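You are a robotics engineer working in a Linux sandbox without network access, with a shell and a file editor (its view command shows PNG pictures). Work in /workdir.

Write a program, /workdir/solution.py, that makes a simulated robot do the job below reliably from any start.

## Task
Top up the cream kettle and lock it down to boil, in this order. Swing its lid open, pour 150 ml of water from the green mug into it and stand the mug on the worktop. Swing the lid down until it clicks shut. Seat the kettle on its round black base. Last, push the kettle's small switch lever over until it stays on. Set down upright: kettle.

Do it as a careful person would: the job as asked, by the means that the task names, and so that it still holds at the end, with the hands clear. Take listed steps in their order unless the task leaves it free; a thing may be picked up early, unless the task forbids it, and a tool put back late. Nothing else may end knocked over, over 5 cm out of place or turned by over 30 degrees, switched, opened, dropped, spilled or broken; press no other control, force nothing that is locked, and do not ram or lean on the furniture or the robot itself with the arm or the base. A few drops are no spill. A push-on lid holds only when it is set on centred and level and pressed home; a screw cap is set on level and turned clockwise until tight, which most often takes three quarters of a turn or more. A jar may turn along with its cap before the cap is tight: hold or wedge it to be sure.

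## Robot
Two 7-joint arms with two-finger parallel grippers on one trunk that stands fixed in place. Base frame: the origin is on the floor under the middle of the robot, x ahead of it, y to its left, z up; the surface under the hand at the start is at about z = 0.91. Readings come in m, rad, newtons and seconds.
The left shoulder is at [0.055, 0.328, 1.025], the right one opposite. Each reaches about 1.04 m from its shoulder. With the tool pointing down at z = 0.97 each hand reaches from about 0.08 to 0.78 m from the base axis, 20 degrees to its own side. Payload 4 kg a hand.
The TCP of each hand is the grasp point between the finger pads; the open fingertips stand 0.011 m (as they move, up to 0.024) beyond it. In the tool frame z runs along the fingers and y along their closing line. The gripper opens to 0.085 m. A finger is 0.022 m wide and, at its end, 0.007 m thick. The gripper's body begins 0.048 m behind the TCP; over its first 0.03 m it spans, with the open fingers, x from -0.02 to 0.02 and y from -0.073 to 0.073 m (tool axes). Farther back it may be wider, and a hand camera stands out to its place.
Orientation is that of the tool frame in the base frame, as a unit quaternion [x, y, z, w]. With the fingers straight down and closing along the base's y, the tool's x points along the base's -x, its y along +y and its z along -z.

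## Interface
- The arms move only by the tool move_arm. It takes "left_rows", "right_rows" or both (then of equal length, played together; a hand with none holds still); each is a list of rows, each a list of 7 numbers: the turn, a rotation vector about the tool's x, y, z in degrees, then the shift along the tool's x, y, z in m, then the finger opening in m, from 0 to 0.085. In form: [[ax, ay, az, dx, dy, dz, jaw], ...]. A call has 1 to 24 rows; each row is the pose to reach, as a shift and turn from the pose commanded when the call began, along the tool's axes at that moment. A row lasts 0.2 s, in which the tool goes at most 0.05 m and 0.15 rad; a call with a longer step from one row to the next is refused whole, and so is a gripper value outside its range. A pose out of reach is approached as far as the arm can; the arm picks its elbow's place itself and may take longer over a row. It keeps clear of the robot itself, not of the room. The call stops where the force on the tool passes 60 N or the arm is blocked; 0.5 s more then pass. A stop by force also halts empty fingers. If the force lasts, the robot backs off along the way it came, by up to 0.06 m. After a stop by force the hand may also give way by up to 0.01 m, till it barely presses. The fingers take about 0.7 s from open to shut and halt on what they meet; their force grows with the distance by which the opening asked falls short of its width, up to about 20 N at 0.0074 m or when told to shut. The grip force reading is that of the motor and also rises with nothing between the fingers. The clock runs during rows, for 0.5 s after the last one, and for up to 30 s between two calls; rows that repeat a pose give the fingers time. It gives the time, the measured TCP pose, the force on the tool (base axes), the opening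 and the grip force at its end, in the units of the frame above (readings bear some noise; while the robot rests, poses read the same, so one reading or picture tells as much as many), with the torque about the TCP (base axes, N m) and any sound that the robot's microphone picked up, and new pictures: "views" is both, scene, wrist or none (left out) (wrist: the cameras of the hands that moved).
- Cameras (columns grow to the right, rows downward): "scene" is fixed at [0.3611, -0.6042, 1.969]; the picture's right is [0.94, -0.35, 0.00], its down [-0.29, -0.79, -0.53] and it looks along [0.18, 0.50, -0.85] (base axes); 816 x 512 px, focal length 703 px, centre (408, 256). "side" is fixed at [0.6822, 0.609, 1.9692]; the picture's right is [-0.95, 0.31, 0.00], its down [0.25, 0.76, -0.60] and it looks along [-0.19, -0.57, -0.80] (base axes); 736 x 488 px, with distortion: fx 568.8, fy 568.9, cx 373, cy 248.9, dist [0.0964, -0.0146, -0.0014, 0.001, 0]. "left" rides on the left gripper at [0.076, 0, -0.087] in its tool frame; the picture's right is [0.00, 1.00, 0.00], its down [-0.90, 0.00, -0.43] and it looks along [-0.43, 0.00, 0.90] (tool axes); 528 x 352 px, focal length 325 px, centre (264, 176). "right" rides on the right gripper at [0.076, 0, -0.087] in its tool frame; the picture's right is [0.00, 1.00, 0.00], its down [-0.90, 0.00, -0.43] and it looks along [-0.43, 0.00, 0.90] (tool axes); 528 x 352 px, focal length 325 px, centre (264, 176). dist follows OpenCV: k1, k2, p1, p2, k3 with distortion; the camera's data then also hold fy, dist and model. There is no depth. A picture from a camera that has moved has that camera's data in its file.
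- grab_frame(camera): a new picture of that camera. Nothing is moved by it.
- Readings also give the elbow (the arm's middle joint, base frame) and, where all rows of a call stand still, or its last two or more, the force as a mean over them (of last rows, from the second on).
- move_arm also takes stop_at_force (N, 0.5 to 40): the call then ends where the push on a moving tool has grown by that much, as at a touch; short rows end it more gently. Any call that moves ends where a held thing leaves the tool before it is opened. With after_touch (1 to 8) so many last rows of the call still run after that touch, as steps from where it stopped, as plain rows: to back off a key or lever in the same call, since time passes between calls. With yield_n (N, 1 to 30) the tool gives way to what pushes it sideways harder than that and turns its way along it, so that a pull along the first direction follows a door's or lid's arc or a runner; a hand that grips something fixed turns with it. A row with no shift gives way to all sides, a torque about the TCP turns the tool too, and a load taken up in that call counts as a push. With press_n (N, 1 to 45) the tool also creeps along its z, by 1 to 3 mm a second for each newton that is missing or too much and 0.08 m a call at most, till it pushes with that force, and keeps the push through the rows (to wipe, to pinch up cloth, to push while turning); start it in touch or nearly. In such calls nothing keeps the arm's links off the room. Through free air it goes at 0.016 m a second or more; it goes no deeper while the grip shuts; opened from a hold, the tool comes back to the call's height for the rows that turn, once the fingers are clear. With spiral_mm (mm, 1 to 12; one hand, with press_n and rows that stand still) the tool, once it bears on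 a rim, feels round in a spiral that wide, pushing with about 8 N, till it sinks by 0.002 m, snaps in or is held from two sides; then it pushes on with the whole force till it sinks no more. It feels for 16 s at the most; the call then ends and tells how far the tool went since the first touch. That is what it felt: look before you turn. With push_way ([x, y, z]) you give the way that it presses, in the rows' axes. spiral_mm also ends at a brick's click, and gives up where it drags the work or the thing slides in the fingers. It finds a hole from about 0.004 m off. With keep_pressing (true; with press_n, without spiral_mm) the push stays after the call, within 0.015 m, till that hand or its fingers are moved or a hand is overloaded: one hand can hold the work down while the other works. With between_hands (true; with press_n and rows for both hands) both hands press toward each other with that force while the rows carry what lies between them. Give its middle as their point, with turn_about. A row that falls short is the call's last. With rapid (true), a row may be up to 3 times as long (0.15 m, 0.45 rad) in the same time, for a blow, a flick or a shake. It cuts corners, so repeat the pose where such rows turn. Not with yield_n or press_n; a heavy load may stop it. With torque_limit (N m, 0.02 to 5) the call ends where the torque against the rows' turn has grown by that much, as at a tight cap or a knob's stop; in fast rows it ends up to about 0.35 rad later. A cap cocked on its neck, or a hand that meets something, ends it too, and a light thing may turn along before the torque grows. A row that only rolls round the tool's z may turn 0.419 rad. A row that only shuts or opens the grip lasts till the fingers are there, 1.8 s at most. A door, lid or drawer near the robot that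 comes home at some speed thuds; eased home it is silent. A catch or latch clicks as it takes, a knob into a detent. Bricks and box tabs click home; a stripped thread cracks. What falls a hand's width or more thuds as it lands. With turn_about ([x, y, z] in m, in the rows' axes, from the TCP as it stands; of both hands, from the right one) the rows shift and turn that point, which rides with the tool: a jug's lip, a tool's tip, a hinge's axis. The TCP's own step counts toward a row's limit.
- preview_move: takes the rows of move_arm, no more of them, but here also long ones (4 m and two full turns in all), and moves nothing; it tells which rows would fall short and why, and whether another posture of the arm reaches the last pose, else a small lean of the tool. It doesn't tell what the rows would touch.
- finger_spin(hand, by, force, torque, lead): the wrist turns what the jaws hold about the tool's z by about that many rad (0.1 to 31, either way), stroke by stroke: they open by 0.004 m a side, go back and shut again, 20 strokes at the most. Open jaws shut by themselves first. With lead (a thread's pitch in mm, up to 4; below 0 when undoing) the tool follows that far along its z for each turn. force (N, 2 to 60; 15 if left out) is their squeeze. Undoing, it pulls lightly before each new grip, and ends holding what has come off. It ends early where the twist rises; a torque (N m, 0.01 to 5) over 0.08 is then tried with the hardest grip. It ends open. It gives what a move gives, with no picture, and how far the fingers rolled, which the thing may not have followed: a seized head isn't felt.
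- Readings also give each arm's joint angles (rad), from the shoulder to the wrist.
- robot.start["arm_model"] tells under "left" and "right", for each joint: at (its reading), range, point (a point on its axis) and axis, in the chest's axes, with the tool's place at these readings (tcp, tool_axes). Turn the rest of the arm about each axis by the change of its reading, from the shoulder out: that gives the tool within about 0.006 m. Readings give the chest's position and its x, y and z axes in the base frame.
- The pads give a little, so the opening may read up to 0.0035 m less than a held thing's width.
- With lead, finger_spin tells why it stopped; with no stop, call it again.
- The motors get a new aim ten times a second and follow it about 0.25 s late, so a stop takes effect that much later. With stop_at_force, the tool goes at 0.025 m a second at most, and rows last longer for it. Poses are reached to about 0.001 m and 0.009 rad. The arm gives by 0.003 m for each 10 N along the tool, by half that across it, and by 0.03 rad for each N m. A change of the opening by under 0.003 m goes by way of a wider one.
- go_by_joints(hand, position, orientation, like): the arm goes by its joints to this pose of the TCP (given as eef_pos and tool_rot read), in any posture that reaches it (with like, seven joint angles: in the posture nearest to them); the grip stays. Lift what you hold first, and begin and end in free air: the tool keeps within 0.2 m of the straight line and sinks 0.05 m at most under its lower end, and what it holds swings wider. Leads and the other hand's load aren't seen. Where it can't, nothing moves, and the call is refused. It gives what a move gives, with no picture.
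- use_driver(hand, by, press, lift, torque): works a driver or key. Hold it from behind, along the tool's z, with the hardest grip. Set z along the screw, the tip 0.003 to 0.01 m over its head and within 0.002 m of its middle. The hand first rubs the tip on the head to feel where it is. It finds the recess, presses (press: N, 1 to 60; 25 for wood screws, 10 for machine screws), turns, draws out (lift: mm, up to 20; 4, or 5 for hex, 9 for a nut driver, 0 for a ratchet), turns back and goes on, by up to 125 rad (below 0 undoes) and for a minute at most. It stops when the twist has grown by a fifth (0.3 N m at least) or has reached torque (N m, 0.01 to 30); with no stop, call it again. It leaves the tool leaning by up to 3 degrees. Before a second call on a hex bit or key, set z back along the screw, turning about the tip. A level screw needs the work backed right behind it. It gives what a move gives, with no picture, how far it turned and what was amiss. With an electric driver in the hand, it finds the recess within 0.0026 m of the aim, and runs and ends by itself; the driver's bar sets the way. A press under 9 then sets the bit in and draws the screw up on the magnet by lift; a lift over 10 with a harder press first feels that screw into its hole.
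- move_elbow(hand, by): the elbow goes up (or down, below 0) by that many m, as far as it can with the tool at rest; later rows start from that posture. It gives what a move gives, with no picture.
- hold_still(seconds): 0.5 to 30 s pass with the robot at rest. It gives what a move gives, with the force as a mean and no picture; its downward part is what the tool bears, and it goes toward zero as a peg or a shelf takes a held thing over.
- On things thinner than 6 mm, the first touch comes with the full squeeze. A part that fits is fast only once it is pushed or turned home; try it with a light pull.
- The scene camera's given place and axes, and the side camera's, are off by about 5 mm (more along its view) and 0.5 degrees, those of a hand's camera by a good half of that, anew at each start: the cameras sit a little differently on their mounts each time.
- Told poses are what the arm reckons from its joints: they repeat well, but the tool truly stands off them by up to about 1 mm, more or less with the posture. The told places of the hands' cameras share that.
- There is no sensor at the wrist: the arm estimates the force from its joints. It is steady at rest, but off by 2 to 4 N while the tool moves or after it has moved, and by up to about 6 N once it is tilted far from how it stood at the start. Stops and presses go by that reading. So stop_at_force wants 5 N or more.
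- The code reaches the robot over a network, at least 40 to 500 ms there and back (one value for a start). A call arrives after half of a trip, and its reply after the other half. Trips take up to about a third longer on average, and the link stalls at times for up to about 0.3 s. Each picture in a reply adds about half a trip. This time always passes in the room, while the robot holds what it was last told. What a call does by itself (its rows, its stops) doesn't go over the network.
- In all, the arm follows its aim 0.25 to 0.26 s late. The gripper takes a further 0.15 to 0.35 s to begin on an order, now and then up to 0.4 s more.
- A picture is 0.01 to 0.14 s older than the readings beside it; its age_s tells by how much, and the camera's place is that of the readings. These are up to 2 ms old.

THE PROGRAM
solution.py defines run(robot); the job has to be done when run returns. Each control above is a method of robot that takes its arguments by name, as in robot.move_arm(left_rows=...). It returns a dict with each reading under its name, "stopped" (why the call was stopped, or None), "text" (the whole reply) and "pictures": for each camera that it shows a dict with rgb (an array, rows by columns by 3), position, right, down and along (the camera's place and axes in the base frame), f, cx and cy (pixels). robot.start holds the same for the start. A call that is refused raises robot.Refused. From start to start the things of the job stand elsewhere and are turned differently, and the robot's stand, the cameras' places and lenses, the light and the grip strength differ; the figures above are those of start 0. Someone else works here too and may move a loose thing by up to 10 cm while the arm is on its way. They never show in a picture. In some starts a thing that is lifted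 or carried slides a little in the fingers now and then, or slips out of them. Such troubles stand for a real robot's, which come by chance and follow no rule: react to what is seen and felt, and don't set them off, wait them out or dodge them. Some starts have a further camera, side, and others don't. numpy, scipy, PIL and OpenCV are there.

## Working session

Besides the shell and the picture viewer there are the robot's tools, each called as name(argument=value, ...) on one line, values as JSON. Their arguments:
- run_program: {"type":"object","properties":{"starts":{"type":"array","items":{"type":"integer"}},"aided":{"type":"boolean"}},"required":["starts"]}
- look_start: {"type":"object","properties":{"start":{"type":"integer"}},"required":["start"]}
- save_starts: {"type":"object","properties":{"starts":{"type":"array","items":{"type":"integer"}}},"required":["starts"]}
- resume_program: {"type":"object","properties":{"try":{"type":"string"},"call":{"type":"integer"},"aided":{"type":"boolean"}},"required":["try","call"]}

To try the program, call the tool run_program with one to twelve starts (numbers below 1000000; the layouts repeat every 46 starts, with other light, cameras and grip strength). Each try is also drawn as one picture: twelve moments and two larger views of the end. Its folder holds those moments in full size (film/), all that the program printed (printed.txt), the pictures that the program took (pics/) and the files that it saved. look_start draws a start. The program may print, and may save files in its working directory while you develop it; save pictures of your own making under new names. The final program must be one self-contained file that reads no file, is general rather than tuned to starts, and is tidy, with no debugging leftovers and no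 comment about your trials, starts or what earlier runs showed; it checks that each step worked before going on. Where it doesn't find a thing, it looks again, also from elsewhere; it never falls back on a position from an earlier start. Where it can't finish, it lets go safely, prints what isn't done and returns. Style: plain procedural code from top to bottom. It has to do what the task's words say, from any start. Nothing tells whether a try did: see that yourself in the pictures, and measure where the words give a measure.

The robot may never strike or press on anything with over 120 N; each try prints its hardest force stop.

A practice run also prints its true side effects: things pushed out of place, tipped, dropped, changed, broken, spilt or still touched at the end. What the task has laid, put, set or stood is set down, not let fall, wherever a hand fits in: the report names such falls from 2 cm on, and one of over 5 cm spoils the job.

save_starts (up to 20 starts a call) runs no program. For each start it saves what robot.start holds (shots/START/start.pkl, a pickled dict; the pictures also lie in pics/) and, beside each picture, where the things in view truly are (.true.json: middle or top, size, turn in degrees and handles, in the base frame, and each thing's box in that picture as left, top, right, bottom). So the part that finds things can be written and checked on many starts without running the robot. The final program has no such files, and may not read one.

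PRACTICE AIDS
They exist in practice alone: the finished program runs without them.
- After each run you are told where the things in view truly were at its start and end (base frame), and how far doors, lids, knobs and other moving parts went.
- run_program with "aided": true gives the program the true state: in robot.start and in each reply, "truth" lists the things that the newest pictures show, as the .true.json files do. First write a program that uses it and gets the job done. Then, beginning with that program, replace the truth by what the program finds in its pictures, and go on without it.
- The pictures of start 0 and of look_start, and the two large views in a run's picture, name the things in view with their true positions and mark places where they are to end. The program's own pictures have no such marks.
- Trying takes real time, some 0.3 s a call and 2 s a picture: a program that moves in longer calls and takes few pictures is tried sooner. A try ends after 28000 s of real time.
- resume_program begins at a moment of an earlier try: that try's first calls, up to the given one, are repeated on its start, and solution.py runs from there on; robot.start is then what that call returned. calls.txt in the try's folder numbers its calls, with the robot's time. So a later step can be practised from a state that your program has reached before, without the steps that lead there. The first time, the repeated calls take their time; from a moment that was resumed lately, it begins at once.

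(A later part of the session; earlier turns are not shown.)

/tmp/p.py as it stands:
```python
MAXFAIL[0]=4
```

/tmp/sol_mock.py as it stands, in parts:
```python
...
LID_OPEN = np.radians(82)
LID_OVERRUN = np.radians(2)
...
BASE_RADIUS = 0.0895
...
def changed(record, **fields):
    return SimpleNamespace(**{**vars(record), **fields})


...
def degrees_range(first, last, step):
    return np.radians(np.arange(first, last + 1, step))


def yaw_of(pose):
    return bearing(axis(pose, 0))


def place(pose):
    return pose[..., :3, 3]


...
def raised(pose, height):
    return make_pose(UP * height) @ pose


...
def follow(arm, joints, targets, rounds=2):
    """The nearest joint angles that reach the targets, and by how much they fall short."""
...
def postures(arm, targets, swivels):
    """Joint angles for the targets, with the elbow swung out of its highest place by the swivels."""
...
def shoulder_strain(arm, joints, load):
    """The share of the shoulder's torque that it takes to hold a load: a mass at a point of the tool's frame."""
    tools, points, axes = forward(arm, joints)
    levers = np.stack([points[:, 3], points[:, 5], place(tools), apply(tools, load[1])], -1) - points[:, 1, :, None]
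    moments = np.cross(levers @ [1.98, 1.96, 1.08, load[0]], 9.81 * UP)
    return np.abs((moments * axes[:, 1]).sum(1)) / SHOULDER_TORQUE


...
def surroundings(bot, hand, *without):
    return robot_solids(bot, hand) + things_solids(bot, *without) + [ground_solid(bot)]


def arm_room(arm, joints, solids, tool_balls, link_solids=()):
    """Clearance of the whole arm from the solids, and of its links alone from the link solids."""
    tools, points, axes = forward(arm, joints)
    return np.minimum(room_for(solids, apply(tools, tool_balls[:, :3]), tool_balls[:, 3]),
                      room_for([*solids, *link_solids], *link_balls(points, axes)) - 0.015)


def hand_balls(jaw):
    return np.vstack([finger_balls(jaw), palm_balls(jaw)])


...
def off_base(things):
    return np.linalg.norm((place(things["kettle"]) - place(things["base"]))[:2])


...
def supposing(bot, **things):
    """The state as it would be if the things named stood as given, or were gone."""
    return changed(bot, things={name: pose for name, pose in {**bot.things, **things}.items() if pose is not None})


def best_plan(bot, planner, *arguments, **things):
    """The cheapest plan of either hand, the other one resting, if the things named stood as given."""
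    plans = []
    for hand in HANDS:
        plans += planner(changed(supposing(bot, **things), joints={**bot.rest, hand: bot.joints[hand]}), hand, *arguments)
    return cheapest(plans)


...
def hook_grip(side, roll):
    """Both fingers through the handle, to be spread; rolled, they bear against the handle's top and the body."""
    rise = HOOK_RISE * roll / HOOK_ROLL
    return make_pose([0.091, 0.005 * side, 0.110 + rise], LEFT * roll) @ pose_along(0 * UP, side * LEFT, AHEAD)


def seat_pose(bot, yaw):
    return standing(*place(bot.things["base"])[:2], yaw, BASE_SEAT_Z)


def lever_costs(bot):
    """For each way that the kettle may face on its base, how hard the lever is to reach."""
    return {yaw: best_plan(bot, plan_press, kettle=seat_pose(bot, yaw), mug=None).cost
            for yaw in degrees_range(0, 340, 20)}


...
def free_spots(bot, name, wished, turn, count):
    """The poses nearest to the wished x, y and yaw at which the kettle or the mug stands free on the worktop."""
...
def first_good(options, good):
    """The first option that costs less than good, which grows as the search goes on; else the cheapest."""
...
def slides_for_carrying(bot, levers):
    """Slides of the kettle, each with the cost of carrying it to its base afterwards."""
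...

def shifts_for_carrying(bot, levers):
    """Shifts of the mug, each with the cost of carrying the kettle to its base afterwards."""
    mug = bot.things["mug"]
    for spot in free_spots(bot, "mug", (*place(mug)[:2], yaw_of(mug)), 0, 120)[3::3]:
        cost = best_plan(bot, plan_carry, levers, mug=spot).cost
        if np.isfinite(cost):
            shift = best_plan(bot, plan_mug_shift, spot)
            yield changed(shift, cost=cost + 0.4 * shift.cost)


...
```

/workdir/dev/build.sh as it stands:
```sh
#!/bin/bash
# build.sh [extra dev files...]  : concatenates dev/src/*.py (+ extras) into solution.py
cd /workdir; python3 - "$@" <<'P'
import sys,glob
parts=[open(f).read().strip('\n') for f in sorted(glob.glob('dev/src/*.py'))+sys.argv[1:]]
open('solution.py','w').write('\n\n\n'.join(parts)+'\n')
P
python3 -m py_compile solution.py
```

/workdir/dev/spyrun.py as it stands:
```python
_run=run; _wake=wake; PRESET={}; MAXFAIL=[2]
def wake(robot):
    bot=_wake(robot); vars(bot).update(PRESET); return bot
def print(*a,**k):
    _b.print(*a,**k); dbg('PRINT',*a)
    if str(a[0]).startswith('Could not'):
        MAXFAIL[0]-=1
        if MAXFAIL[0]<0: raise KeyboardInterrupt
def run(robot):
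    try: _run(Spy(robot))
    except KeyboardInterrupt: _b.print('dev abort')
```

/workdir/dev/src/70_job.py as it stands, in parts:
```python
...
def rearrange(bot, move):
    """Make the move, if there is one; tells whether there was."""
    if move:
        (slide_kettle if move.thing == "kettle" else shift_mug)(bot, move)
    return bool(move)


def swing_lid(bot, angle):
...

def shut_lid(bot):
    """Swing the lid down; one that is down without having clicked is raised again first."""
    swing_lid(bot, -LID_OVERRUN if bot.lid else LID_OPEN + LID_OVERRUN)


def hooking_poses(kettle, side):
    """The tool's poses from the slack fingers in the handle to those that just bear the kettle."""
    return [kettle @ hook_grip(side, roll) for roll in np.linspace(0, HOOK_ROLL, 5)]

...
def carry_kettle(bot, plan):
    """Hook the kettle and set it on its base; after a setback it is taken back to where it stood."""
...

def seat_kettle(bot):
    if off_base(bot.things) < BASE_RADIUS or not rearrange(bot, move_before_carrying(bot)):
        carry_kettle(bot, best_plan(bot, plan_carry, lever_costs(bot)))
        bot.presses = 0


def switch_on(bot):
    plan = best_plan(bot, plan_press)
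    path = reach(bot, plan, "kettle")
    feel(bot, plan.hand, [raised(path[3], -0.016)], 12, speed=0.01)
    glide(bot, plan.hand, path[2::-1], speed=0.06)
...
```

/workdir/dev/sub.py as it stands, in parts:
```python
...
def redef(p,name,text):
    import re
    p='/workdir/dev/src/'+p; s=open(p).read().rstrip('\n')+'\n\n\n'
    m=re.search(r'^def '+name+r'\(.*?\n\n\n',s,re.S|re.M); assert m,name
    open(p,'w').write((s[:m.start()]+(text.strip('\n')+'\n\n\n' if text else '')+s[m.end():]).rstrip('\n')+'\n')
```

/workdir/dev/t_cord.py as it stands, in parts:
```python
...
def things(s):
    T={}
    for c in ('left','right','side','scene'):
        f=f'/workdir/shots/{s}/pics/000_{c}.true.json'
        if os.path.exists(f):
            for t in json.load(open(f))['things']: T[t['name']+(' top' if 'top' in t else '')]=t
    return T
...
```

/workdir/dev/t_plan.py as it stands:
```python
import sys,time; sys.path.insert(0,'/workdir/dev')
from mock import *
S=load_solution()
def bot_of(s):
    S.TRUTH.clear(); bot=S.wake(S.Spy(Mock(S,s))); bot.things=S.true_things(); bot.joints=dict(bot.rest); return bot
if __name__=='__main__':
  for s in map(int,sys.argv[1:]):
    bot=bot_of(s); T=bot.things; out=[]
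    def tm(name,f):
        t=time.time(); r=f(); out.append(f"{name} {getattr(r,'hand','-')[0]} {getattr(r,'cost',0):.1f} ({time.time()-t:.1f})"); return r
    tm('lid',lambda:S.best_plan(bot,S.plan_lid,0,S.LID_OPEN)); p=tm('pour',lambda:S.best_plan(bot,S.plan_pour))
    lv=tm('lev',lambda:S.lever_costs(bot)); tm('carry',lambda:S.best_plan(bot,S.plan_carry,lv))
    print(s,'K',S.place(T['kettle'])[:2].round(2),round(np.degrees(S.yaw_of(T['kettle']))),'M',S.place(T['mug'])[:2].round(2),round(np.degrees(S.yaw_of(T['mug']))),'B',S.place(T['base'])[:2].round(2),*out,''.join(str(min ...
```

```bash
cat /tmp/ja.txt /tmp/jb.txt | sed 's/swing/lid/g; s/take_/mug/g; s/switc/sw/; s/ cpu / /' | cut -c1-520
```

```text
100 ok 56 mug:l8.0 slide:r1.4 lid:r1.0 mug:r3.5 *mug mug:r3.8 lid:r0.9 carry:l3.9 sw:r0.6
102 ok 144 slide:r4.0 slide:r2.6 *kettle slide:l3.1 slide:r2.0 lid:r1.0 mug:r3.7 lid:r1.0 carry:l4.5 sw:r0.6
104 ok 79 mug:r8.3 slide:r3.4 lid:r1.2 mug:r3.1 *mug mug:r4.5 lid:r1.1 mug:l3.9 carry:l3.4 sw:r0.6
106 ok 39 mug:l7.8 slide:r1.9 *kettle slide:r1.5 lid:r1.0 mug:r3.4 lid:r0.9 carry:l3.7 sw:r0.6
108 ok 116 slide:r2.8 *kettle slide:r2.0 lid:r1.2 mug:l3.7 lid:r1.4 slide:r6.9 mug:l7.0 carry:l5.6 sw:l0.6
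110 ok 160 mug:l8.2 slide:r3.8 slide:r1.9 *kettle slide:r1.5 lid:r1.0 mug:r3.2 lid:r1.1 slide:r5.7 mug:r4.8 carry:l4.6 sw:r0.7
112 ok 45 mug:r7.8 *kettle mug:r7.8 slide:r4.1 slide:r1.8 lid:r1.0 mug:r3.6 lid:r1.0 carry:l3.3 sw:r0.8
114 ok 26 slide:r2.6 *kettle slide:r1.8 lid:r0.9 mug:r4.3 lid:r1.0 carry:l2.4 sw:r0.6
116 ok 46 slide:r3.3 *kettle slide:r3.3 slide:r2.0 lid:r1.0 mug:r3.8 lid:r0.9 mug:r2.6 carry:l2.2 sw:r0.6
118 ok 26 mug:l7.6 slide:r3.6 *base slide:r3.6 slide:r2.1 lid:r1.0 mug:r3.6 lid:r0.9 carry:l2.1 sw:r0.6
120 ok 22 mug:l7.5 *mug mug:l7.5 slide:r2.3 lid:r1.0 mug:r3.6 lid:r0.9 carry:l2.5 sw:r0.6
122 ok 27 mug:r6.9 lid:r1.0 mug:r3.0 lid:r1.0 slide:r12.3 *kettle slide:r12.3 mug:l11.7 carry:l11.5 sw:l0.6
124 ok 61 mug:r8.1 slide:l3.7 slide:r2.0 lid:r1.1 mug:r3.6 *base mug:r3.6 lid:r1.1 carry:l3.1 sw:r0.6
126 ok 49 mug:r7.5 *kettle lid:r1.8 mug:r3.7 lid:r1.7 slide:r4.4 mug:l3.8 carry:l3.3 sw:r0.7
128 ok 47 mug:r7.7 slide:r3.9 slide:r1.8 lid:r1.0 *kettle slide:r0.9 lid:r1.0 mug:r3.6 lid:r0.9 carry:l3.1 sw:r0.6
130 ok 28 mug:l7.7 slide:r2.4 lid:r1.0 mug:r3.6 *mug mug:r3.8 lid:r0.9 carry:l2.1 sw:r0.6
132 ok 27 mug:r7.8 lid:r1.1 mug:r3.6 lid:r1.2 slide:r3.7 *kettle carry:r4.0 sw:r0.6
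134 ok 84 mug:l8.4 slide:r3.0 lid:r1.0 mug:r3.2 lid:r1.1 *kettle lid:r1.1 slide:r4.3 mug:r4.4 carry:l3.2 sw:l0.6
101 ok 16 mug:l7.4 lid:r0.9 mug:r3.5 lid:r0.8 *kettle lid:r1.2 slide:r2.7 carry:l2.3 sw:r0.6
103 ok 62 slide:r2.3 lid:r1.0 mug:r3.4 lid:r1.0 slide:r4.3 *kettle slide:r4.7 mug:l3.7 carry:l3.1 sw:r0.6
105 ok 41 mug:l7.7 slide:r6.2 slide:r1.6 lid:r1.0 mug:r3.6 *mug mug:r3.7 lid:r0.9 carry:l3.0 sw:r0.6
107 ok 71 mug:r8.2 slide:r1.4 lid:r1.0 mug:r3.2 lid:r1.1 *base lid:r1.1 slide:r4.0 mug:r4.1 carry:l3.9 sw:r0.6
109 ok 38 mug:l7.9 slide:r3.7 *base slide:r3.8 slide:r2.2 lid:r1.0 mug:r3.6 lid:r0.9 carry:l2.2 sw:r0.6
111 ok 30 mug:l7.4 slide:r3.4 *kettle slide:l3.1 slide:r2.1 lid:r1.0 mug:r3.6 lid:r0.9 carry:l2.2 sw:r0.6
113 ok 66 slide:r6.1 *kettle slide:r5.5 slide:r2.0 lid:r0.9 mug:r4.4 lid:r1.0 carry:l2.9 sw:r0.6
115 ok 27 mug:l7.6 *mug slide:l1.9 lid:r1.0 mug:r3.0 lid:r0.9 mug:l3.7 carry:l3.3 sw:r0.6
117 ok 104 mug:r8.0 slide:r1.4 *kettle slide:r1.8 lid:r1.0 mug:r3.2 lid:r1.0 slide:r3.9 carry:l4.2 sw:r0.6
119 ok 30 mug:l7.5 slide:r3.1 slide:r2.3 lid:r1.0 *kettle slide:r0.8 lid:r1.0 mug:r3.6 lid:r0.9 carry:l2.2 sw:r0.6
121 ok 45 mug:l7.7 *mug mug:l7.7 slide:r3.7 slide:r1.8 lid:r1.0 mug:r3.6 lid:r0.9 carry:l2.8 sw:r0.7
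123 ok 44 mug:r8.1 slide:r0.8 *kettle lid:r0.9 mug:r4.3 lid:r0.9 carry:l3.7 sw:r0.6
125 ok 31 mug:l7.8 slide:r0.8 *kettle slide:r0.8 lid:r1.0 mug:r3.8 lid:r0.9 carry:l2.5 sw:r0.6
127 ok 23 mug:l7.6 *mug mug:l7.5 slide:r1.6 lid:r1.0 mug:r3.6 lid:r0.9 carry:l2.3 sw:r0.6
129 ok 81 mug:l8.2 slide:r3.8 slide:r2.2 lid:r1.0 mug:r3.2 *base mug:r3.2 lid:r1.1 slide:r3.6 carry:l3.7 sw:r0.7
131 ok 38 mug:l7.8 *mug mug:l8.1 slide:r1.4 lid:r0.9 mug:r3.8 lid:r1.0 carry:l2.2 sw:r0.6
133 ok 25 mug:l7.6 slide:r0.8 *kettle slide:r0.9 lid:r1.0 mug:r3.6 lid:r0.9 carry:l2.8 sw:r0.6
135 ok 26 lid:r1.0 mug:r3.5 lid:r1.1 slide:r7.9 *kettle slide:r8.0 mug:l6.9 carry:l6.6 sw:r0.6
137 ok 44 slide:r1.9 *kettle slide:l2.1 lid:r1.0 mug:r3.6 lid:r0.9 carry:l3.6 sw:r0.6
139 ok 25 mug:l7.8 slide:r0.8 lid:r1.0 *kettle lid:r1.0 mug:r3.6 lid:r0.9 carry:l1.8 sw:r0.6
141 ok 54 mug:r8.1 slide:r2.1 lid:r1.0 *kettle slide:r1.1 lid:r1.0 mug:r3.7 lid:r0.9 carry:l3.1 sw:r0.7
143 ok 32 mug:l7.7 slide:r3.5 slide:r2.0 lid:r1.0 mug:r3.6 *base mug:r3.6 lid:r0.9 carry:l3.4 sw:r0.6
145 ok 32 mug:l7.5 *mug mug:l7.7 slide:r1.8 lid:r1.0 mug:r3.6 lid:r0.9 carry:l2.3 sw:r0.6
147 ok 29 mug:l7.7 slide:r1.5 *kettle slide:r1.7 lid:r1.0 mug:r3.6 lid:r0.9 carry:l2.3 sw:r0.6
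149 ok 27 mug:r7.6 slide:r4.4 lid:r1.0 mug:r3.6 lid:r0.9 carry:l2.3 *kettle slide:r2.7 carry:l2.3 sw:r0.6
151 ok 54 mug:l7.6 slide:r1.7 lid:r1.0 *kettle slide:r0.7 lid:r1.0 mug:r3.8 lid:r0.9 carry:l2.5 sw:r0.6
```

```bash
pkill -f t_job.py; sleep 1; grep -hv ' ok ' /tmp/ja.txt /tmp/jb.txt | cut -c1-600; cd /workdir/dev; python3 - <<'E'
from sub import *
redef('60_plan.py','shifts_for_carrying','''
def slide_before_carrying(bot, levers):
    """The slide of the shut kettle that the carrying calls for, or None."""
    unhindered = best_plan(bot, plan_carry, levers, mug=None).cost
    if unhindered > 4:
        slide = first_good(slides_for_carrying(changed(bot, lid=0.0), levers), 3.6)
        if slide.cost < unhindered - 0.3:
            return slide
    return None


def shifts_for_carrying(bot, levers, kettle):
    """Shifts of the mug, each with the cost of carrying the kettle to its base afterwards."""
    mug = bot.things["mug"]
    for spot in free_spots(supposing(bot, kettle=kettle), "mug", (*place(mug)[:2], yaw_of(mug)), 0, 120)[3::3]:
        cost = best_plan(bot, plan_carry, levers, kettle=kettle, mug=spot).cost
        if np.isfinite(cost):
            shift = best_plan(bot, plan_mug_shift, spot)
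            yield changed(shift, cost=cost + 0.4 * shift.cost)
''')
redef('60_plan.py','move_before_carrying','''
def shift_before_carrying(bot, levers):
    """The shift of the mug that the carrying calls for, or None."""
    slide = slide_before_carrying(bot, levers)
    kettle = slide.goal if slide else bot.things["kettle"]
    hindered, unhindered = (best_plan(bot, plan_carry, levers, kettle=kettle, mug=mug).cost
                            for mug in (bot.things["mug"], None))
    if hindered > max(4, unhindered + 1):
        shift = first_good(shifts_for_carrying(bot, levers, kettle), unhindered + 0.9)
        if shift.cost < hindered:
            return shift
    return None
''')
redef('70_job.py','shut_lid','''
def shut_lid(bot):
    """Swing the lid down once the mug has its last place; a lid that is down without a click is raised again."""
    if not bot.lid:
        swing_lid(bot, LID_OPEN + LID_OVERRUN)
    elif not rearrange(bot, shift_before_carrying(bot, lever_costs(bot))):
        swing_lid(bot, -LID_OVERRUN)
''')
redef('70_job.py','seat_kettle','''
def seat_kettle(bot):
    levers = lever_costs(bot)
    if off_base(bot.things) > BASE_RADIUS and rearrange(bot, slide_before_carrying(bot, levers)):
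        return
    plan = best_plan(bot, plan_carry, levers)
    if np.isfinite(plan.cost) or not rearrange(bot, shift_before_carrying(bot, levers)):
        carry_kettle(bot, plan)
        bot.presses = 0
''')
E
./build.sh dev/dbg.py dev/spyrun.py; cp ../solution.py /tmp/sol_mock.py; export SOL=/tmp/sol_mock.py OMP_NUM_THREADS=1 OPENBLAS_NUM_THREADS=1; (python3 t_job.py 2 4 5 8 11 > /tmp/ja.txt 2>&1 &  python3 t_job.py 13 17 103 107 115 135 > /tmp/jb.txt 2>&1; wait); cat /tmp/ja.txt /tmp/jb.txt | sed 's/swing/lid/g; s/take_/mug/g; s/switc/sw/; s/ cpu / /' | cut -c1-520
```

```text
2 ok 70 slide:r3.8 slide:r1.8 lid:r1.0 mug:r3.6 lid:r0.9 carry:l3.8 sw:r0.6
4 ok 142 mug:l8.6 slide:r3.8 slide:r1.2 lid:r1.0 mug:r3.2 lid:r1.1 slide:r4.2 carry:r3.9 sw:r0.6
5 ok 9 lid:r0.6 mug:l3.9 lid:r0.5 carry:r3.6 sw:r0.7
8 ok 47 mug:l8.0 slide:r3.1 slide:r2.3 lid:r1.0 mug:r3.6 lid:r0.9 carry:l3.1 sw:r0.6
11 ok 32 slide:r3.5 slide:r1.9 lid:r1.1 mug:l3.4 lid:r1.0 carry:l3.7 sw:r0.6
13 ok 23 mug:r7.4 lid:r1.0 mug:r3.4 lid:r1.0 slide:r3.1 carry:l2.7 sw:r0.7
17 ok 37 mug:l7.8 slide:r1.9 lid:r1.0 mug:r3.4 lid:r0.9 carry:l3.7 sw:r0.6
103 ok 94 slide:r2.3 lid:r1.0 mug:r3.4 mug:l3.6 mug:l3.3 *mug mug:l4.1 lid:r1.0 slide:r3.9 carry:l3.8 sw:r0.6
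107 ok 99 mug:r8.2 slide:r1.4 lid:r1.0 mug:r3.2 mug:r3.8 *base mug:r4.1 lid:r1.1 slide:r3.8 carry:l3.9 sw:r0.6
115 ok 33 mug:l7.6 *mug slide:l1.9 lid:r1.0 mug:r3.0 mug:l3.7 lid:r0.9 carry:l3.3 sw:r0.6
135 ok 39 lid:r1.0 mug:r3.5 mug:r6.9 lid:r1.1 *kettle lid:r1.0 slide:r6.5 carry:l6.1 sw:r0.6
```

```bash
cd /workdir/dev; cp -r src src_v5; cat > /tmp/half.py <<'E'
_wake2=wake
def wake(robot):
    bot=_wake2(robot)
    if int(abs(robot.start['pictures']['scene']['position'][0])*1e4+0.5)%2 and 'side' in bot.cameras: bot.cameras.remove('side'); _b.print('no side')
    return bot
E
./build.sh dev/dbg.py dev/spyrun.py dev/watch.py /tmp/p.py /tmp/half.py; df -h /workdir | tail -1
```

```text
/dev/vda        252G  4.3G   77G   6% /
```

run_program(starts=[46025,92012,138002,184033,230016,276020])

```text
start 46025: the program ran to its end; ended at 325 s after 164 calls; force stops 0; side effects: none; picture: runs/039_start46025/film.png
truly, at the start (base frame, m): kettle lid middle [0.502, -0.214, 1.109], turned to -0.0 degrees (shut 0.0, open 82.0); mug middle [0.46, 0.279, 0.957], turned 15.0 degrees; kettle middle [0.512, -0.24, 1.008], turned -67.0 degrees; left kitchen unit worktop top [0.688, -0.047, 0.91], turned -90.0 degrees; kettle base top [0.909, 0.084, 0.927], turned 10.0 degrees; kettle switch middle [0.432, -0.299, 0.932], turned to -0.0 degrees (shut 0.0, open 14.0); microwave power dial middle [0.51, 0.477, 1.044], turned to 180.0 degrees (shut 0.0, open 180.0); microwave timer dial middle [0.51, 0.477, 0.947], turned to 0.0 degrees (shut 0.0, open 300.0); microwave door middle [0.538, 0.706, 0.991], turned to 0.0 degrees (shut 0.0, open 100.0)
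truly, at the end (base frame, m): kettle lid middle [0.501, -0.217, 1.109], turned to -0.0 degrees (shut 0.0, open 82.0); mug middle [0.819, 0.253, 0.957], turned 46.0 degrees; kettle middle [0.511, -0.243, 1.008], turned -67.0 degrees; left kitchen unit worktop top [0.688, -0.047, 0.91], turned -90.0 degrees; kettle base top [0.909, 0.084, 0.927], turned 10.0 degrees; kettle switch middle [0.432, -0.303, 0.932], turned to 0.0 degrees (shut 0.0, open 14.0); microwave power dial middle [0.51, 0.477, 1.044], turned to 180.0 degrees (shut 0.0, open 180.0); microwave timer dial middle [0.51, 0.477, 0.947], turned to 0.0 degrees (shut 0.0, open 300.0)
truly, parts that move: kettle lid turns from 0 (shut) to 82 (open) degrees: -0 at the start, -0 to 82 on the way, -0 at the end; kettle switch turns from 0 (shut) to 14 (open) degrees: -0 at the start, -0 to -0 on the way, 0 at the end; microwave power dial turns from 0 (shut) to 180 (open) degrees: 180 at the start, 180 to 180 on the way, 180 at the end; microwave timer dial turns from 0 (shut) to 300 (open) degrees: 0 at the start, 0 to 0 on the way, 0 at the end; microwave door turns from 0 (shut) to 100 (open) degrees: 0 at the start, 0 to 0 on the way, 0 at the end
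no side
Could not seat the kettle: neither hand can get at the kettle
Could not seat the kettle: neither hand can get at the kettle
Could not seat the kettle: neither hand can get at the kettle
Could not seat the kettle: neither hand can get at the kettle
Could not seat the kettle: neither hand can get at the kettle
dev abort

start 92012: the program ran to its end; ended at 616 s after 291 calls; force stops 0; side effects: kettle is still touched; picture: runs/039_start92012/film.png
truly, at the start (base frame, m): kettle lid middle [0.529, -0.137, 1.109], turned to -0.0 degrees (shut 0.0, open 82.0); mug middle [0.562, 0.077, 0.957], turned 37.0 degrees; kettle middle [0.534, -0.165, 1.008], turned -79.0 degrees; left kitchen unit worktop top [0.688, -0.047, 0.91], turned -90.0 degrees; kettle base top [0.903, 0.153, 0.927], turned -111.0 degrees; kettle switch middle [0.444, -0.207, 0.932], turned to -0.0 degrees (shut 0.0, open 14.0); microwave power dial middle [0.51, 0.477, 1.044], turned to 180.0 degrees (shut 0.0, open 180.0); microwave timer dial middle [0.51, 0.477, 0.947], turned to 0.0 degrees (shut 0.0, open 300.0); microwave door middle [0.538, 0.706, 0.991], turned to 0.0 degrees (shut 0.0, open 100.0)
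truly, at the end (base frame, m): kettle lid middle [0.609, -0.083, 1.109], turned to -0.0 degrees (shut 0.0, open 82.0); mug middle [0.561, 0.196, 0.957], turned 37.0 degrees; kettle middle [0.622, -0.108, 1.008], turned -62.0 degrees; left kitchen unit worktop top [0.688, -0.047, 0.91], turned -90.0 degrees; kettle base top [0.903, 0.153, 0.927], turned -111.0 degrees; kettle switch middle [0.547, -0.174, 0.932], turned to 0.0 degrees (shut 0.0, open 14.0); pepper mill middle [0.898, -0.06, 1.0], turned 90.0 degrees; kettle base plug middle [0.988, 0.03, 1.08], turned -90.0 degrees; kettle base middle [0.903, 0.153, 0.921], turned 69.0 degrees; kettle base cord middle [0.928, 0.142, 0.959]
truly, parts that move: kettle lid turns from 0 (shut) to 82 (open) degrees: -0 at the start, -0 to 82 on the way, -0 at the end; kettle switch turns from 0 (shut) to 14 (open) degrees: -0 at the start, -0 to -0 on the way, 0 at the end; microwave power dial turns from 0 (shut) to 180 (open) degrees: 180 at the start, 180 to 180 on the way, 180 at the end; microwave timer dial turns from 0 (shut) to 300 (open) degrees: 0 at the start, 0 to 0 on the way, 0 at the end; microwave door turns from 0 (shut) to 100 (open) degrees: 0 at the start, 0 to 0 on the way, 0 at the end
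no side
Could not seat the kettle: the left hand was stopped: stopped in row 13 (left hand): the arm was blocked (hand on something outside); the commanded pose is now the measured one
Could not seat the kettle: the left hand was stopped: stopped in row 24 (left hand): the arm was blocked (hand on something outside); the commanded pose is now the measured one
Could not seat the kettle: the left hand was stopped: stopped in row 24 (left hand): the arm was blocked (hand on something outside); the commanded pose is now the measured one
Could not seat the kettle: the left hand was stopped: stopped in row 24 (left hand): the arm was blocked (hand on something outside); the commanded pose is now the measured one
Could not seat the kettle: the left hand was stopped: stopped in row 24 (left hand): the arm was blocked (hand on something outside); the commanded pose is now the measured one
dev abort

start 138002: the program ran to its end; ended at 484 s after 228 calls; force stops 0; side effects: none; picture: runs/039_start138002/film.png
truly, at the start (base frame, m): kettle lid middle [0.77, -0.38, 1.109], turned to -0.0 degrees (shut 0.0, open 82.0); mug middle [0.524, 0.213, 0.957], turned 46.0 degrees; kettle middle [0.786, -0.356, 1.008], turned 58.0 degrees; left kitchen unit worktop top [0.638, -0.097, 0.91], turned -90.0 degrees; kettle base top [0.772, 0.141, 0.927], turned -132.0 degrees; kettle switch middle [0.88, -0.387, 0.932], turned to -0.0 degrees (shut 0.0, open 14.0); microwave power dial middle [0.46, 0.427, 1.044], turned to 180.0 degrees (shut 0.0, open 180.0); microwave timer dial middle [0.46, 0.427, 0.947], turned to 0.0 degrees (shut 0.0, open 300.0); microwave door middle [0.488, 0.656, 0.991], turned to 0.0 degrees (shut 0.0, open 100.0)
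truly, at the end (base frame, m): kettle lid middle [0.794, 0.138, 1.13], turned to -0.0 degrees (shut 0.0, open 82.0); mug middle [0.526, 0.212, 0.957], turned 45.0 degrees; kettle middle [0.789, 0.106, 1.03], turned -84.0 degrees; left kitchen unit worktop top [0.638, -0.097, 0.91], turned -90.0 degrees; kettle base top [0.782, 0.13, 0.927], turned -131.0 degrees; kettle switch middle [0.691, 0.07, 0.952], turned to 14.0 degrees (shut 0.0, open 14.0); microwave power dial middle [0.46, 0.427, 1.044], turned to 180.0 degrees (shut 0.0, open 180.0); microwave timer dial middle [0.46, 0.427, 0.947], turned to 0.0 degrees (shut 0.0, open 300.0); microwave door middle [0.488, 0.656, 0.991], turned to 0.0 degrees (shut 0.0, open 100.0)
truly, parts that move: kettle lid turns from 0 (shut) to 82 (open) degrees: -0 at the start, -0 to 82 on the way, -0 at the end; kettle switch turns from 0 (shut) to 14 (open) degrees: -0 at the start, -0 to 14 on the way, 14 at the end; microwave power dial turns from 0 (shut) to 180 (open) degrees: 180 at the start, 180 to 180 on the way, 180 at the end; microwave timer dial turns from 0 (shut) to 300 (open) degrees: 0 at the start, 0 to 0 on the way, 0 at the end; microwave door turns from 0 (shut) to 100 (open) degrees: 0 at the start, 0 to 0 on the way, 0 at the end
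no side
Done, with 147 ml poured.

start 184033: the program ran to its end; ended at 532 s after 249 calls; force stops 0; side effects: none; picture: runs/039_start184033/film.png
truly, at the start (base frame, m): kettle lid middle [0.486, -0.177, 1.109], turned to -0.0 degrees (shut 0.0, open 82.0); mug middle [0.574, 0.303, 0.957], turned 132.0 degrees; kettle middle [0.512, -0.188, 1.008], turned -22.0 degrees; left kitchen unit worktop top [0.638, 0.003, 0.91], turned -90.0 degrees; kettle base top [0.799, 0.271, 0.927], turned -162.0 degrees; kettle switch middle [0.498, -0.286, 0.932], turned to -0.0 degrees (shut 0.0, open 14.0); microwave power dial middle [0.46, 0.527, 1.044], turned to 180.0 degrees (shut 0.0, open 180.0); microwave timer dial middle [0.46, 0.527, 0.947], turned to 0.0 degrees (shut 0.0, open 300.0)
truly, at the end (base frame, m): kettle lid middle [0.791, 0.257, 1.13], turned to -0.0 degrees (shut 0.0, open 82.0); mug middle [0.711, -0.035, 0.957], turned 38.0 degrees; kettle middle [0.805, 0.234, 1.029], turned -77.0 degrees; left kitchen unit worktop top [0.638, 0.003, 0.91], turned -90.0 degrees; kettle base top [0.799, 0.271, 0.927], turned -162.0 degrees; kettle switch middle [0.724, 0.194, 0.935], turned to 14.0 degrees (shut 0.0, open 14.0); microwave power dial middle [0.46, 0.527, 1.044], turned to 180.0 degrees (shut 0.0, open 180.0); microwave timer dial middle [0.46, 0.527, 0.947], turned to 0.0 degrees (shut 0.0, open 300.0)
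truly, parts that move: kettle lid turns from 0 (shut) to 82 (open) degrees: -0 at the start, -0 to 82 on the way, -0 at the end; kettle switch turns from 0 (shut) to 14 (open) degrees: -0 at the start, -0 to 14 on the way, 14 at the end; microwave power dial turns from 0 (shut) to 180 (open) degrees: 180 at the start, 180 to 180 on the way, 180 at the end; microwave timer dial turns from 0 (shut) to 300 (open) degrees: 0 at the start, 0 to 0 on the way, 0 at the end; microwave door turns from 0 (shut) to 100 (open) degrees: 0 at the start, 0 to 0 on the way, 0 at the end; tap spout turns from 0 (shut) to 60 (open) degrees: 0 at the start, 0 to 0 on the way, 0 at the end
no side
Done, with 149 ml poured.

start 230016: the program ran to its end; ended at 504 s after 261 calls; force stops 0; side effects: none; picture: runs/039_start230016/film.png
truly, at the start (base frame, m): kettle lid middle [0.576, -0.211, 1.109], turned to -0.0 degrees (shut 0.0, open 82.0); mug middle [0.287, 0.116, 0.957], turned 42.0 degrees; kettle middle [0.559, -0.189, 1.008], turned 130.0 degrees; left kitchen unit worktop top [0.538, 0.003, 0.91], turned -90.0 degrees; kettle base top [0.511, 0.289, 0.927], turned 15.0 degrees; kettle switch middle [0.617, -0.108, 0.932], turned to -0.0 degrees (shut 0.0, open 14.0); microwave power dial middle [0.36, 0.527, 1.044], turned to 180.0 degrees (shut 0.0, open 180.0); kettle base middle [0.511, 0.289, 0.921], turned -165.0 degrees; microwave timer dial middle [0.36, 0.527, 0.947], turned to 0.0 degrees (shut 0.0, open 300.0); kettle base cord middle [0.675, 0.133, 0.971]; microwave door middle [0.388, 0.756, 0.991], turned to 0.0 degrees (shut 0.0, open 100.0)
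truly, at the end (base frame, m): kettle lid middle [0.516, 0.292, 1.125], turned to -0.0 degrees (shut 0.0, open 82.0); mug middle [0.331, 0.082, 0.957], turned 17.0 degrees; kettle middle [0.542, 0.282, 1.024], turned -20.0 degrees; left kitchen unit worktop top [0.538, 0.003, 0.91], turned -90.0 degrees; kettle switch middle [0.531, 0.184, 0.939], turned to 14.0 degrees (shut 0.0, open 14.0); microwave power dial middle [0.36, 0.527, 1.044], turned to 180.0 degrees (shut 0.0, open 180.0); tap spout middle [0.7, -0.67, 1.182], turned to 0.0 degrees (shut 0.0, open 60.0); microwave timer dial middle [0.36, 0.527, 0.947], turned to 0.0 degrees (shut 0.0, open 300.0); microwave plug middle [0.822, 0.55, 1.22], turned -90.0 degrees
truly, parts that move: kettle lid turns from 0 (shut) to 82 (open) degrees: -0 at the start, -0 to 82 on the way, -0 at the end; kettle switch turns from 0 (shut) to 14 (open) degrees: -0 at the start, -0 to 14 on the way, 14 at the end; microwave power dial turns from 0 (shut) to 180 (open) degrees: 180 at the start, 180 to 180 on the way, 180 at the end; microwave timer dial turns from 0 (shut) to 300 (open) degrees: 0 at the start, 0 to 0 on the way, 0 at the end; microwave door turns from 0 (shut) to 100 (open) degrees: 0 at the start, 0 to 0 on the way, 0 at the end; tap spout turns from 0 (shut) to 60 (open) degrees: 0 at the start, 0 to 0 on the way, 0 at the end
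Done, with 146 ml poured.

start 276020: the program ran to its end; ended at 475 s after 229 calls; force stops 0; side effects: none; picture: runs/039_start276020/film.png
truly, at the start (base frame, m): kettle lid middle [0.698, -0.222, 1.109], turned to -0.0 degrees (shut 0.0, open 82.0); mug middle [0.363, 0.313, 0.957], turned 11.0 degrees; kettle middle [0.672, -0.21, 1.008], turned 156.0 degrees; left kitchen unit worktop top [0.588, 0.003, 0.91], turned -90.0 degrees; kettle base top [0.538, 0.054, 0.927], turned 68.0 degrees; kettle switch middle [0.69, -0.112, 0.932], turned to -0.0 degrees (shut 0.0, open 14.0); microwave power dial middle [0.41, 0.527, 1.044], turned to 180.0 degrees (shut 0.0, open 180.0); microwave timer dial middle [0.41, 0.527, 0.947], turned to 0.0 degrees (shut 0.0, open 300.0); kettle base middle [0.538, 0.054, 0.921], turned -112.0 degrees; microwave door middle [0.438, 0.756, 0.991], turned to 0.0 degrees (shut 0.0, open 100.0)
truly, at the end (base frame, m): kettle lid middle [0.54, 0.051, 1.125], turned to -0.0 degrees (shut 0.0, open 82.0); mug middle [0.494, 0.251, 0.957], turned 39.0 degrees; kettle middle [0.544, 0.023, 1.024], turned -80.0 degrees; left kitchen unit worktop top [0.588, 0.003, 0.91], turned -90.0 degrees; kettle switch middle [0.454, -0.016, 0.939], turned to 14.0 degrees (shut 0.0, open 14.0); microwave power dial middle [0.41, 0.527, 1.044], turned to 180.0 degrees (shut 0.0, open 180.0); microwave timer dial middle [0.41, 0.527, 0.947], turned to 0.0 degrees (shut 0.0, open 300.0); tap spout middle [0.75, -0.67, 1.182], turned to 0.0 degrees (shut 0.0, open 60.0)
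truly, parts that move: kettle lid turns from 0 (shut) to 82 (open) degrees: -0 at the start, -0 to 82 on the way, -0 at the end; kettle switch turns from 0 (shut) to 14 (open) degrees: -0 at the start, -0 to 14 on the way, 14 at the end; microwave power dial turns from 0 (shut) to 180 (open) degrees: 180 at the start, 180 to 180 on the way, 180 at the end; microwave timer dial turns from 0 (shut) to 300 (open) degrees: 0 at the start, 0 to 0 on the way, 0 at the end; microwave door turns from 0 (shut) to 100 (open) degrees: 0 at the start, 0 to 0 on the way, 0 at the end; tap spout turns from 0 (shut) to 60 (open) degrees: 0 at the start, 0 to 0 on the way, 0 at the end
Done, with 145 ml poured.
```

```bash
cd /workdir/dev; awk '/BEGIN carry/{n++} n>=1&&n<=2' ../runs/039_start92012/log.txt | grep -v " go swing" | sed 's/; the commanded pose is now the measured one//; s/ T \[[^]]*\]//' | tr -s ' ' | cut -c1-250 | head -48; python3 - <<'E'
from t_job import *
print(sorted([(round(float(S.place(T['base'])[0]),3),round(float(S.place(T['base'])[1]),2),round(float(S.place(T['kitchen'])[0]),2),s) for s,T in enumerate(L)])[-12:])
E
```

```text
BEGIN carry_kettle left 9.5
 #172 359.9 (1049) mo set_jaw<begin l [0.4069, 0.4403, 1.3415] F [0.31, -1.03, 1.49] w 0.0604 0.0 q [1.24, -0.63, 1.48, 1.28, -0.51, 1.61, 1.27]
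 #175 368.0 (1064) ho pause<begin l [0.5364, -0.2007, 1.0796] F [-0.46, -1.09, 1.77] w 0.0604 0.1 q [1.56, 1.12, 0.68, 1.03, 1.05, 1.24, -0.41]
 SEE kit 0.374,0.337 | mug 0.544,0.186 y37 | mil 0.897,-0.058 | ket 0.592,-0.092 y-74 | bas 0.900,0.155 lid 0 None 0.2s
 #179 372.4 (1074) mo feel<reach l [0.5643, -0.1945, 1.02] F [-1.5, 0.4, 2.9] w 0.0604 0.1 q [1.51, 1.22, 0.68, 1.03, 1.05, 1.2, -0.51]
 SEE kit 0.374,0.337 | mug 0.544,0.186 y37 | mil 0.896,-0.060 | ket 0.592,-0.092 y-74 | bas 0.900,0.155 lid 0 None 0.2s
 #183 376.4 (1085) mo feel<reach l [0.6222, -0.1777, 1.0196] F [-1.5, -0.4, 2.2] w 0.0604 0.0 q [1.42, 1.24, 0.69, 1.0, 1.08, 1.12, -0.5]
 #184 377.7 (1088) mo set_jaw<carry_kettle l [0.6217, -0.1779, 1.0204] F [-1.05, -0.12, 3.48] w 0.0852 0.0 q [1.42, 1.23, 0.69, 1.0, 1.08, 1.12, -0.5]
 #185 383.1 (1101) mo carry_kettle<seat_kettle l [0.6222, -0.179, 1.1046] F [-1.2, 1.1, -13.6] w 0.084 0.0 q [1.4, 1.11, 0.67, 0.96, 1.1, 1.15, -0.2]
 #186 384.0 (1104) mo carry_kettle<seat_kettle l [0.6228, -0.1783, 1.1098] F [-1.8, 0.5, -11.5] w 0.084 0.1 q [1.4, 1.1, 0.67, 0.96, 1.1, 1.15, -0.18]
 SEE kit 0.374,0.337 | mug 0.543,0.185 y37 | mil 0.897,-0.059 | ket 0.595,-0.094 y-74 | bas 0.900,0.154 lid 0 None 0.2s
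 #190 389.2 (1121) mo carry_kettle<seat_kettle l [0.7536, 0.0324, 1.1101] F [-1.6, 0.2, -12.3] w 0.084 0.1 q [1.25, 0.96, 0.93, 1.52, 1.65, 0.58, -0.84]
 #191 393.0 (1134) mo carry_kettle<seat_kettle l [0.9264, 0.0641, 1.0533] F [0.5, -0.6, -3.4] w 0.084 0.0 q [0.83, 1.2, 0.83, 1.02, 1.59, 0.42, -0.68] stopped in row 13 (left hand): the arm was blocked (hand on something outside)
 #192 398.5 (1155) mo carry_kettle<seat_kettle l [0.6802, -0.0853, 1.1112] F [-1.4, 1.0, -12.8] w 0.0832 0.0 q [1.36, 0.99, 0.76, 1.29, 1.26, 0.88, -0.4]
 #193 400.7 (1162) mo carry_kettle<seat_kettle l [0.6222, -0.1791, 1.1098] F [0.1, 0.4, -13.2] w 0.0832 0.0 q [1.4, 1.1, 0.66, 0.95, 1.1, 1.15, -0.16]
 #194 406.2 (1177) mo carry_kettle<seat_kettle l [0.6213, -0.1793, 1.0488] F [-1.5, -2.1, 4.4] w 0.086 0.1 q [1.41, 1.18, 0.66, 0.99, 1.11, 1.13, -0.26]
 #195 409.1 (1184) mo carry_kettle<seat_kettle l [0.6209, -0.1784, 1.0198] F [-0.6, 1.2, 1.2] w 0.0852 0.1 q [1.41, 1.23, 0.67, 0.99, 1.08, 1.13, -0.48]
PRINT Could not seat the kettle: the left hand was stopped: stopped in row 13 (left hand): the arm was blocked (hand on something outside)
 #196 410.4 (1187) mo set_jaw<let_go l [0.6209, -0.1784, 1.0196] F [-0.43, 1.02, 1.47] w 0.0604 0.0 q [1.41, 1.23, 0.67, 0.99, 1.08, 1.13, -0.48]
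 #197 412.8 (1193) mo let_go<stand_back l [0.5349, -0.2038, 1.0806] F [0.4, 0.0, 2.3] w 0.0604 0.1 q [1.55, 1.12, 0.66, 1.0, 1.05, 1.26, -0.38]
 #200 421.2 (1210) ho pause<rest l [0.407, 0.4404, 1.3416] F [0.47, -0.69, 1.68] w 0.0604 0.0 q [1.26, -0.72, 1.35, 1.28, -0.38, 1.55, 1.17]
 SEE kit 0.374,0.337 | mug 0.544,0.191 y37 | mil 0.897,-0.055 | ket 0.601,-0.089 y-64 | bas 0.902,0.159 lid 0 None 0.2s
BEGIN carry_kettle left 8.7
 #204 430.1 (1233) mo set_jaw<begin l [0.407, 0.4405, 1.3416] F [0.65, -0.86, 1.87] w 0.0604 0.1 q [1.26, -0.72, 1.35, 1.28, -0.38, 1.55, 1.17]
 #206 437.0 (1246) mo begin<begin l [0.465, -0.2083, 1.2593] F [-1.4, 1.6, 0.5] w 0.0604 0.0 q [1.46, 1.12, 0.57, 0.3, 1.08, 1.76, 0.2]
 #208 441.1 (1255) ho pause<begin l [0.5651, -0.2082, 1.08] F [-1.31, -1.76, 2.77] w 0.0604 0.1 q [1.44, 1.38, 1.12, 0.48, 0.49, 1.48, -0.03]
 SEE kit 0.374,0.337 | mug 0.545,0.187 y37 | mil 0.897,-0.059 | ket 0.601,-0.091 y-64 | bas 0.902,0.154 lid 0 None 0.2s
 #212 445.5 (1267) mo feel<reach l [0.5919, -0.1972, 1.0198] F [-1.3, -1.3, 2.4] w 0.0604 0.1 q [1.42, 1.45, 1.1, 0.55, 0.48, 1.39, -0.13]
 SEE kit 0.374,0.337 | mug 0.545,0.187 y37 | mil 0.898,-0.057 | ket 0.600,-0.091 y-63 | bas 0.902,0.155 lid 0 None 0.2s
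 #216 449.7 (1279) mo feel<reach l [0.6456, -0.17, 1.0202] F [-1.5, 0.3, 2.0] w 0.0604 0.0 q [1.34, 1.45, 1.1, 0.56, 0.5, 1.31, -0.14]
 #217 451.0 (1281) mo set_jaw<carry_kettle l [0.6458, -0.1701, 1.0208] F [-1.63, 0.02, 2.89] w 0.0848 0.1 q [1.34, 1.45, 1.1, 0.56, 0.5, 1.31, -0.14]
 #218 457.0 (1298) mo carry_kettle<seat_kettle l [0.6466, -0.1775, 1.0296] F [-1.2, -2.6, -4.3] w 0.0844 0.1 q [1.32, 1.45, 1.06, 0.51, 0.56, 1.34, 0.1] stopped in row 24 (left hand): the arm was blocked (hand on something outside)
 #219 459.8 (1306) mo carry_kettle<seat_kettle l [0.6445, -0.1688, 1.0207] F [-2.2, 0.7, 3.7] w 0.0852 0.1 q [1.34, 1.44, 1.08, 0.57, 0.53, 1.31, -0.12]
PRINT Could not seat the kettle: the left hand was stopped: stopped in row 24 (left hand): the arm was blocked (hand on something outside)
 #220 461.3 (1310) mo set_jaw<let_go l [0.6443, -0.1688, 1.0197] F [-1.3, 0.81, 3.64] w 0.06 0.0 q [1.34, 1.44, 1.08, 0.57, 0.53, 1.31, -0.12]
 #221 463.8 (1316) mo let_go<stand_back l [0.5661, -0.2108, 1.0793] F [-1.5, -0.2, 2.6] w 0.06 0.0 q [1.42, 1.38, 1.06, 0.44, 0.54, 1.5, -0.0]
 #224 472.5 (1335) ho pause<rest l [0.4075, 0.4399, 1.3418] F [0.58, -1.03, 1.24] w 0.06 0.0 q [1.26, -0.72, 1.35, 1.28, -0.37, 1.55, 1.16]
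 SEE kit 0.374,0.337 | mug 0.544,0.191 y37 | mil 0.897,-0.055 | ket 0.602,-0.086 y-63 | bas 0.902,0.159 lid 0 None 0.2s
[(0.78, 0.1, 0.33, 32), (0.78, 0.17, 0.28, 1), (0.782, 0.21, 0.28, 14), (0.796, 0.12, 0.43, 31), (0.799, 0.27, 0.33, 33), (0.808, 0.08, 0.28, 18), (0.815, 0.23, 0.33, 15), (0.826, 0.06, 0.43, 4), (0.856, 0.25, 0.38, 3), (0.864, 0.24, 0.38, 19), (0.903, 0.15, 0.38, 12), (0.909, 0.08, 0.38, 25)]
```

```bash
cd /workdir/dev; cat > t_hv.py <<'E'
from t_plan import *
import re,glob
bot=bot_of(12); A=bot.arm
for run in ['039_start92012','026_start3','030_start3','039_start138002','039_start184033']:
    n=0
    for l in open(f'/workdir/runs/{run}/log.txt'):
        g=re.match(r' +#(\d+) .*(?:carry_kettle|steer).*? ([lr]) (\[[^]]*\]) F (\[[^]]*\]).* q (\[[^]]*\])',l)
        if g and eval(g[4])[2]<-3 and n<9:
            n+=1; h={'l':'left','r':'right'}[g[2]]; print(run,g[1],g[3],eval(g[4])[2],S.shoulder_strain(A[h],np.array(eval(g[5])),S.KETTLE_LOAD).round(3),'blocked'*('blocked' in l))
for s in (12,25):
    bot=bot_of(s); out=[]; lev=S.lever_costs(bot)
    for h in S.HANDS:
        sol=S.surroundings(S.supposing(bot,mug=None),h,'kettle')
        for yaw in S.degrees_range(0,350,10):
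            for side in(-1,1):
                sw=S.degrees_range(-120,120,10); T=np.tile(S.raised(S.seat_pose(bot,yaw),0.0)@S.hook_grip(side,S.HOOK_ROLL),(len(sw),1,1))
                q,m=S.follow(A[h],S.postures(A[h],T,sw),T,3); st=S.shoulder_strain(A[h],q,S.KETTLE_LOAD); ok=(m<0.002)&(S.arm_room(A[h],q,sol,S.hand_balls(0.06))>0.008)
                if ok.any(): i=np.where(ok,st,9).argmin(); out.append((round(float(st[i]),3),h,round(np.degrees(yaw)),side,round(np.degrees(sw[i])),round(float(lev.get(yaw,-1)),1),q[i].round(1).tolist()))
    print(s,*sorted(out)[:8],sep='\n  ')
E
python3 t_hv.py
```

```text
no side
039_start92012 185 [0.6222, -0.179, 1.1046] -13.6 [0.955] 
039_start92012 186 [0.6228, -0.1783, 1.1098] -11.5 [0.953] 
039_start92012 190 [0.7536, 0.0324, 1.1101] -12.3 [0.783] 
039_start92012 191 [0.9264, 0.0641, 1.0533] -3.4 [1.094] blocked
039_start92012 192 [0.6802, -0.0853, 1.1112] -12.8 [0.852] 
039_start92012 193 [0.6222, -0.1791, 1.1098] -13.2 [0.959] 
039_start92012 218 [0.6466, -0.1775, 1.0296] -4.3 [1.047] blocked
039_start92012 242 [0.6485, -0.1743, 1.0307] -4.2 [1.048] blocked
039_start92012 290 [0.651, -0.1681, 1.0295] -4.1 [1.052] blocked
026_start3 122 [0.6284, -0.1734, 1.1054] -17.1 [0.951] 
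026_start3 123 [0.6278, -0.1742, 1.1103] -16.0 [0.953] 
026_start3 128 [0.7461, 0.0012, 1.1111] -16.1 [0.81] 
026_start3 129 [0.8266, 0.1224, 1.1099] -15.8 [0.848] 
026_start3 134 [0.8263, 0.122, 1.1104] -16.27 [0.847] 
030_start3 5 [0.8766, 0.1594, 1.0653] -16.7 [0.944] 
039_start138002 157 [0.542, -0.1876, 1.1036] -13.2 [0.872] 
039_start138002 158 [0.5409, -0.1878, 1.1096] -12.0 [0.868] 
039_start138002 162 [0.695, -0.046, 1.1085] -13.2 [0.895] 
039_start138002 163 [0.7978, 0.0517, 1.1069] -12.5 [0.962] 
039_start138002 167 [0.7966, 0.0561, 1.0606] -8.6 [0.97] 
039_start138002 190 [0.8005, 0.0565, 1.1102] -15.0 [0.781] 
039_start138002 194 [0.8018, 0.0489, 1.1088] -12.4 [0.784] 
039_start138002 195 [0.8019, 0.0487, 1.1086] -13.0 [0.784] 
039_start138002 199 [0.8021, 0.049, 1.0586] -12.3 [0.793] 
039_start184033 207 [0.4802, -0.119, 1.0198] -8.91 [0.759] 
039_start184033 208 [0.481, -0.1194, 1.1059] -25.4 [0.726] 
039_start184033 209 [0.481, -0.1199, 1.1112] -25.5 [0.724] 
039_start184033 213 [0.6224, 0.1197, 1.1106] -24.7 [0.641] 
039_start184033 214 [0.8194, 0.178, 1.1062] -25.6 [0.911] 
039_start184033 218 [0.8146, 0.1821, 1.0651] -21.0 [0.923] 
039_start184033 219 [0.8138, 0.1825, 1.038] -7.8 [0.937] 
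no side
12
  (0.912, 'left', 110, -1, 90, -1.0, [1.0, 1.5, 1.6, 1.5, -2.9, 0.1, -0.4])
  (0.918, 'left', 120, -1, 90, inf, [1.0, 1.5, 1.6, 1.3, -0.1, 0.2, 3.1])
  (0.935, 'left', 100, -1, 90, inf, [0.9, 1.5, 1.6, 1.5, -3.0, 0.4, -0.3])
  (0.955, 'left', 130, -1, 90, -1.0, [1.0, 1.5, 1.6, 1.1, -0.0, 0.6, 3.0])
  (0.962, 'left', 260, 1, 90, 0.6, [1.0, 1.5, 1.6, 1.4, -3.0, 0.6, -3.0])
  (0.968, 'left', 250, 1, 90, -1.0, [0.9, 1.5, 1.6, 1.5, -3.1, 0.9, -3.0])
  (0.978, 'left', 90, -1, 90, -1.0, [0.8, 1.5, 1.6, 1.5, -3.0, 0.7, -0.2])
  (0.982, 'left', 270, 1, 90, -1.0, [1.0, 1.5, 1.6, 1.3, -3.0, 0.3, -3.1])
no side
25
  (0.96, 'left', 110, -1, 90, -1.0, [1.0, 1.5, 1.6, 1.3, -0.4, 0.1, -2.9])
  (0.968, 'left', 100, -1, 90, inf, [1.0, 1.5, 1.6, 1.4, -3.0, 0.3, -0.3])
  (0.983, 'left', 120, -1, 90, inf, [1.0, 1.5, 1.6, 1.1, -0.0, 0.4, 3.1])
  (1.001, 'left', 90, -1, 90, -1.0, [0.9, 1.5, 1.6, 1.4, -3.0, 0.5, -0.3])
  (1.009, 'left', 250, 1, 90, -1.0, [1.0, 1.5, 1.6, 1.4, -3.0, 0.7, -3.0])
  (1.016, 'left', 260, 1, 90, 0.6, [1.0, 1.5, 1.6, 1.3, -3.0, 0.4, -3.0])
  (1.024, 'left', 240, 1, 90, 0.6, [0.9, 1.5, 1.6, 1.4, -3.1, 1.0, -3.0])
  (1.041, 'left', 130, -1, 90, -1.0, [1.0, 1.5, 1.6, 0.9, -0.0, 0.8, 3.0])
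```

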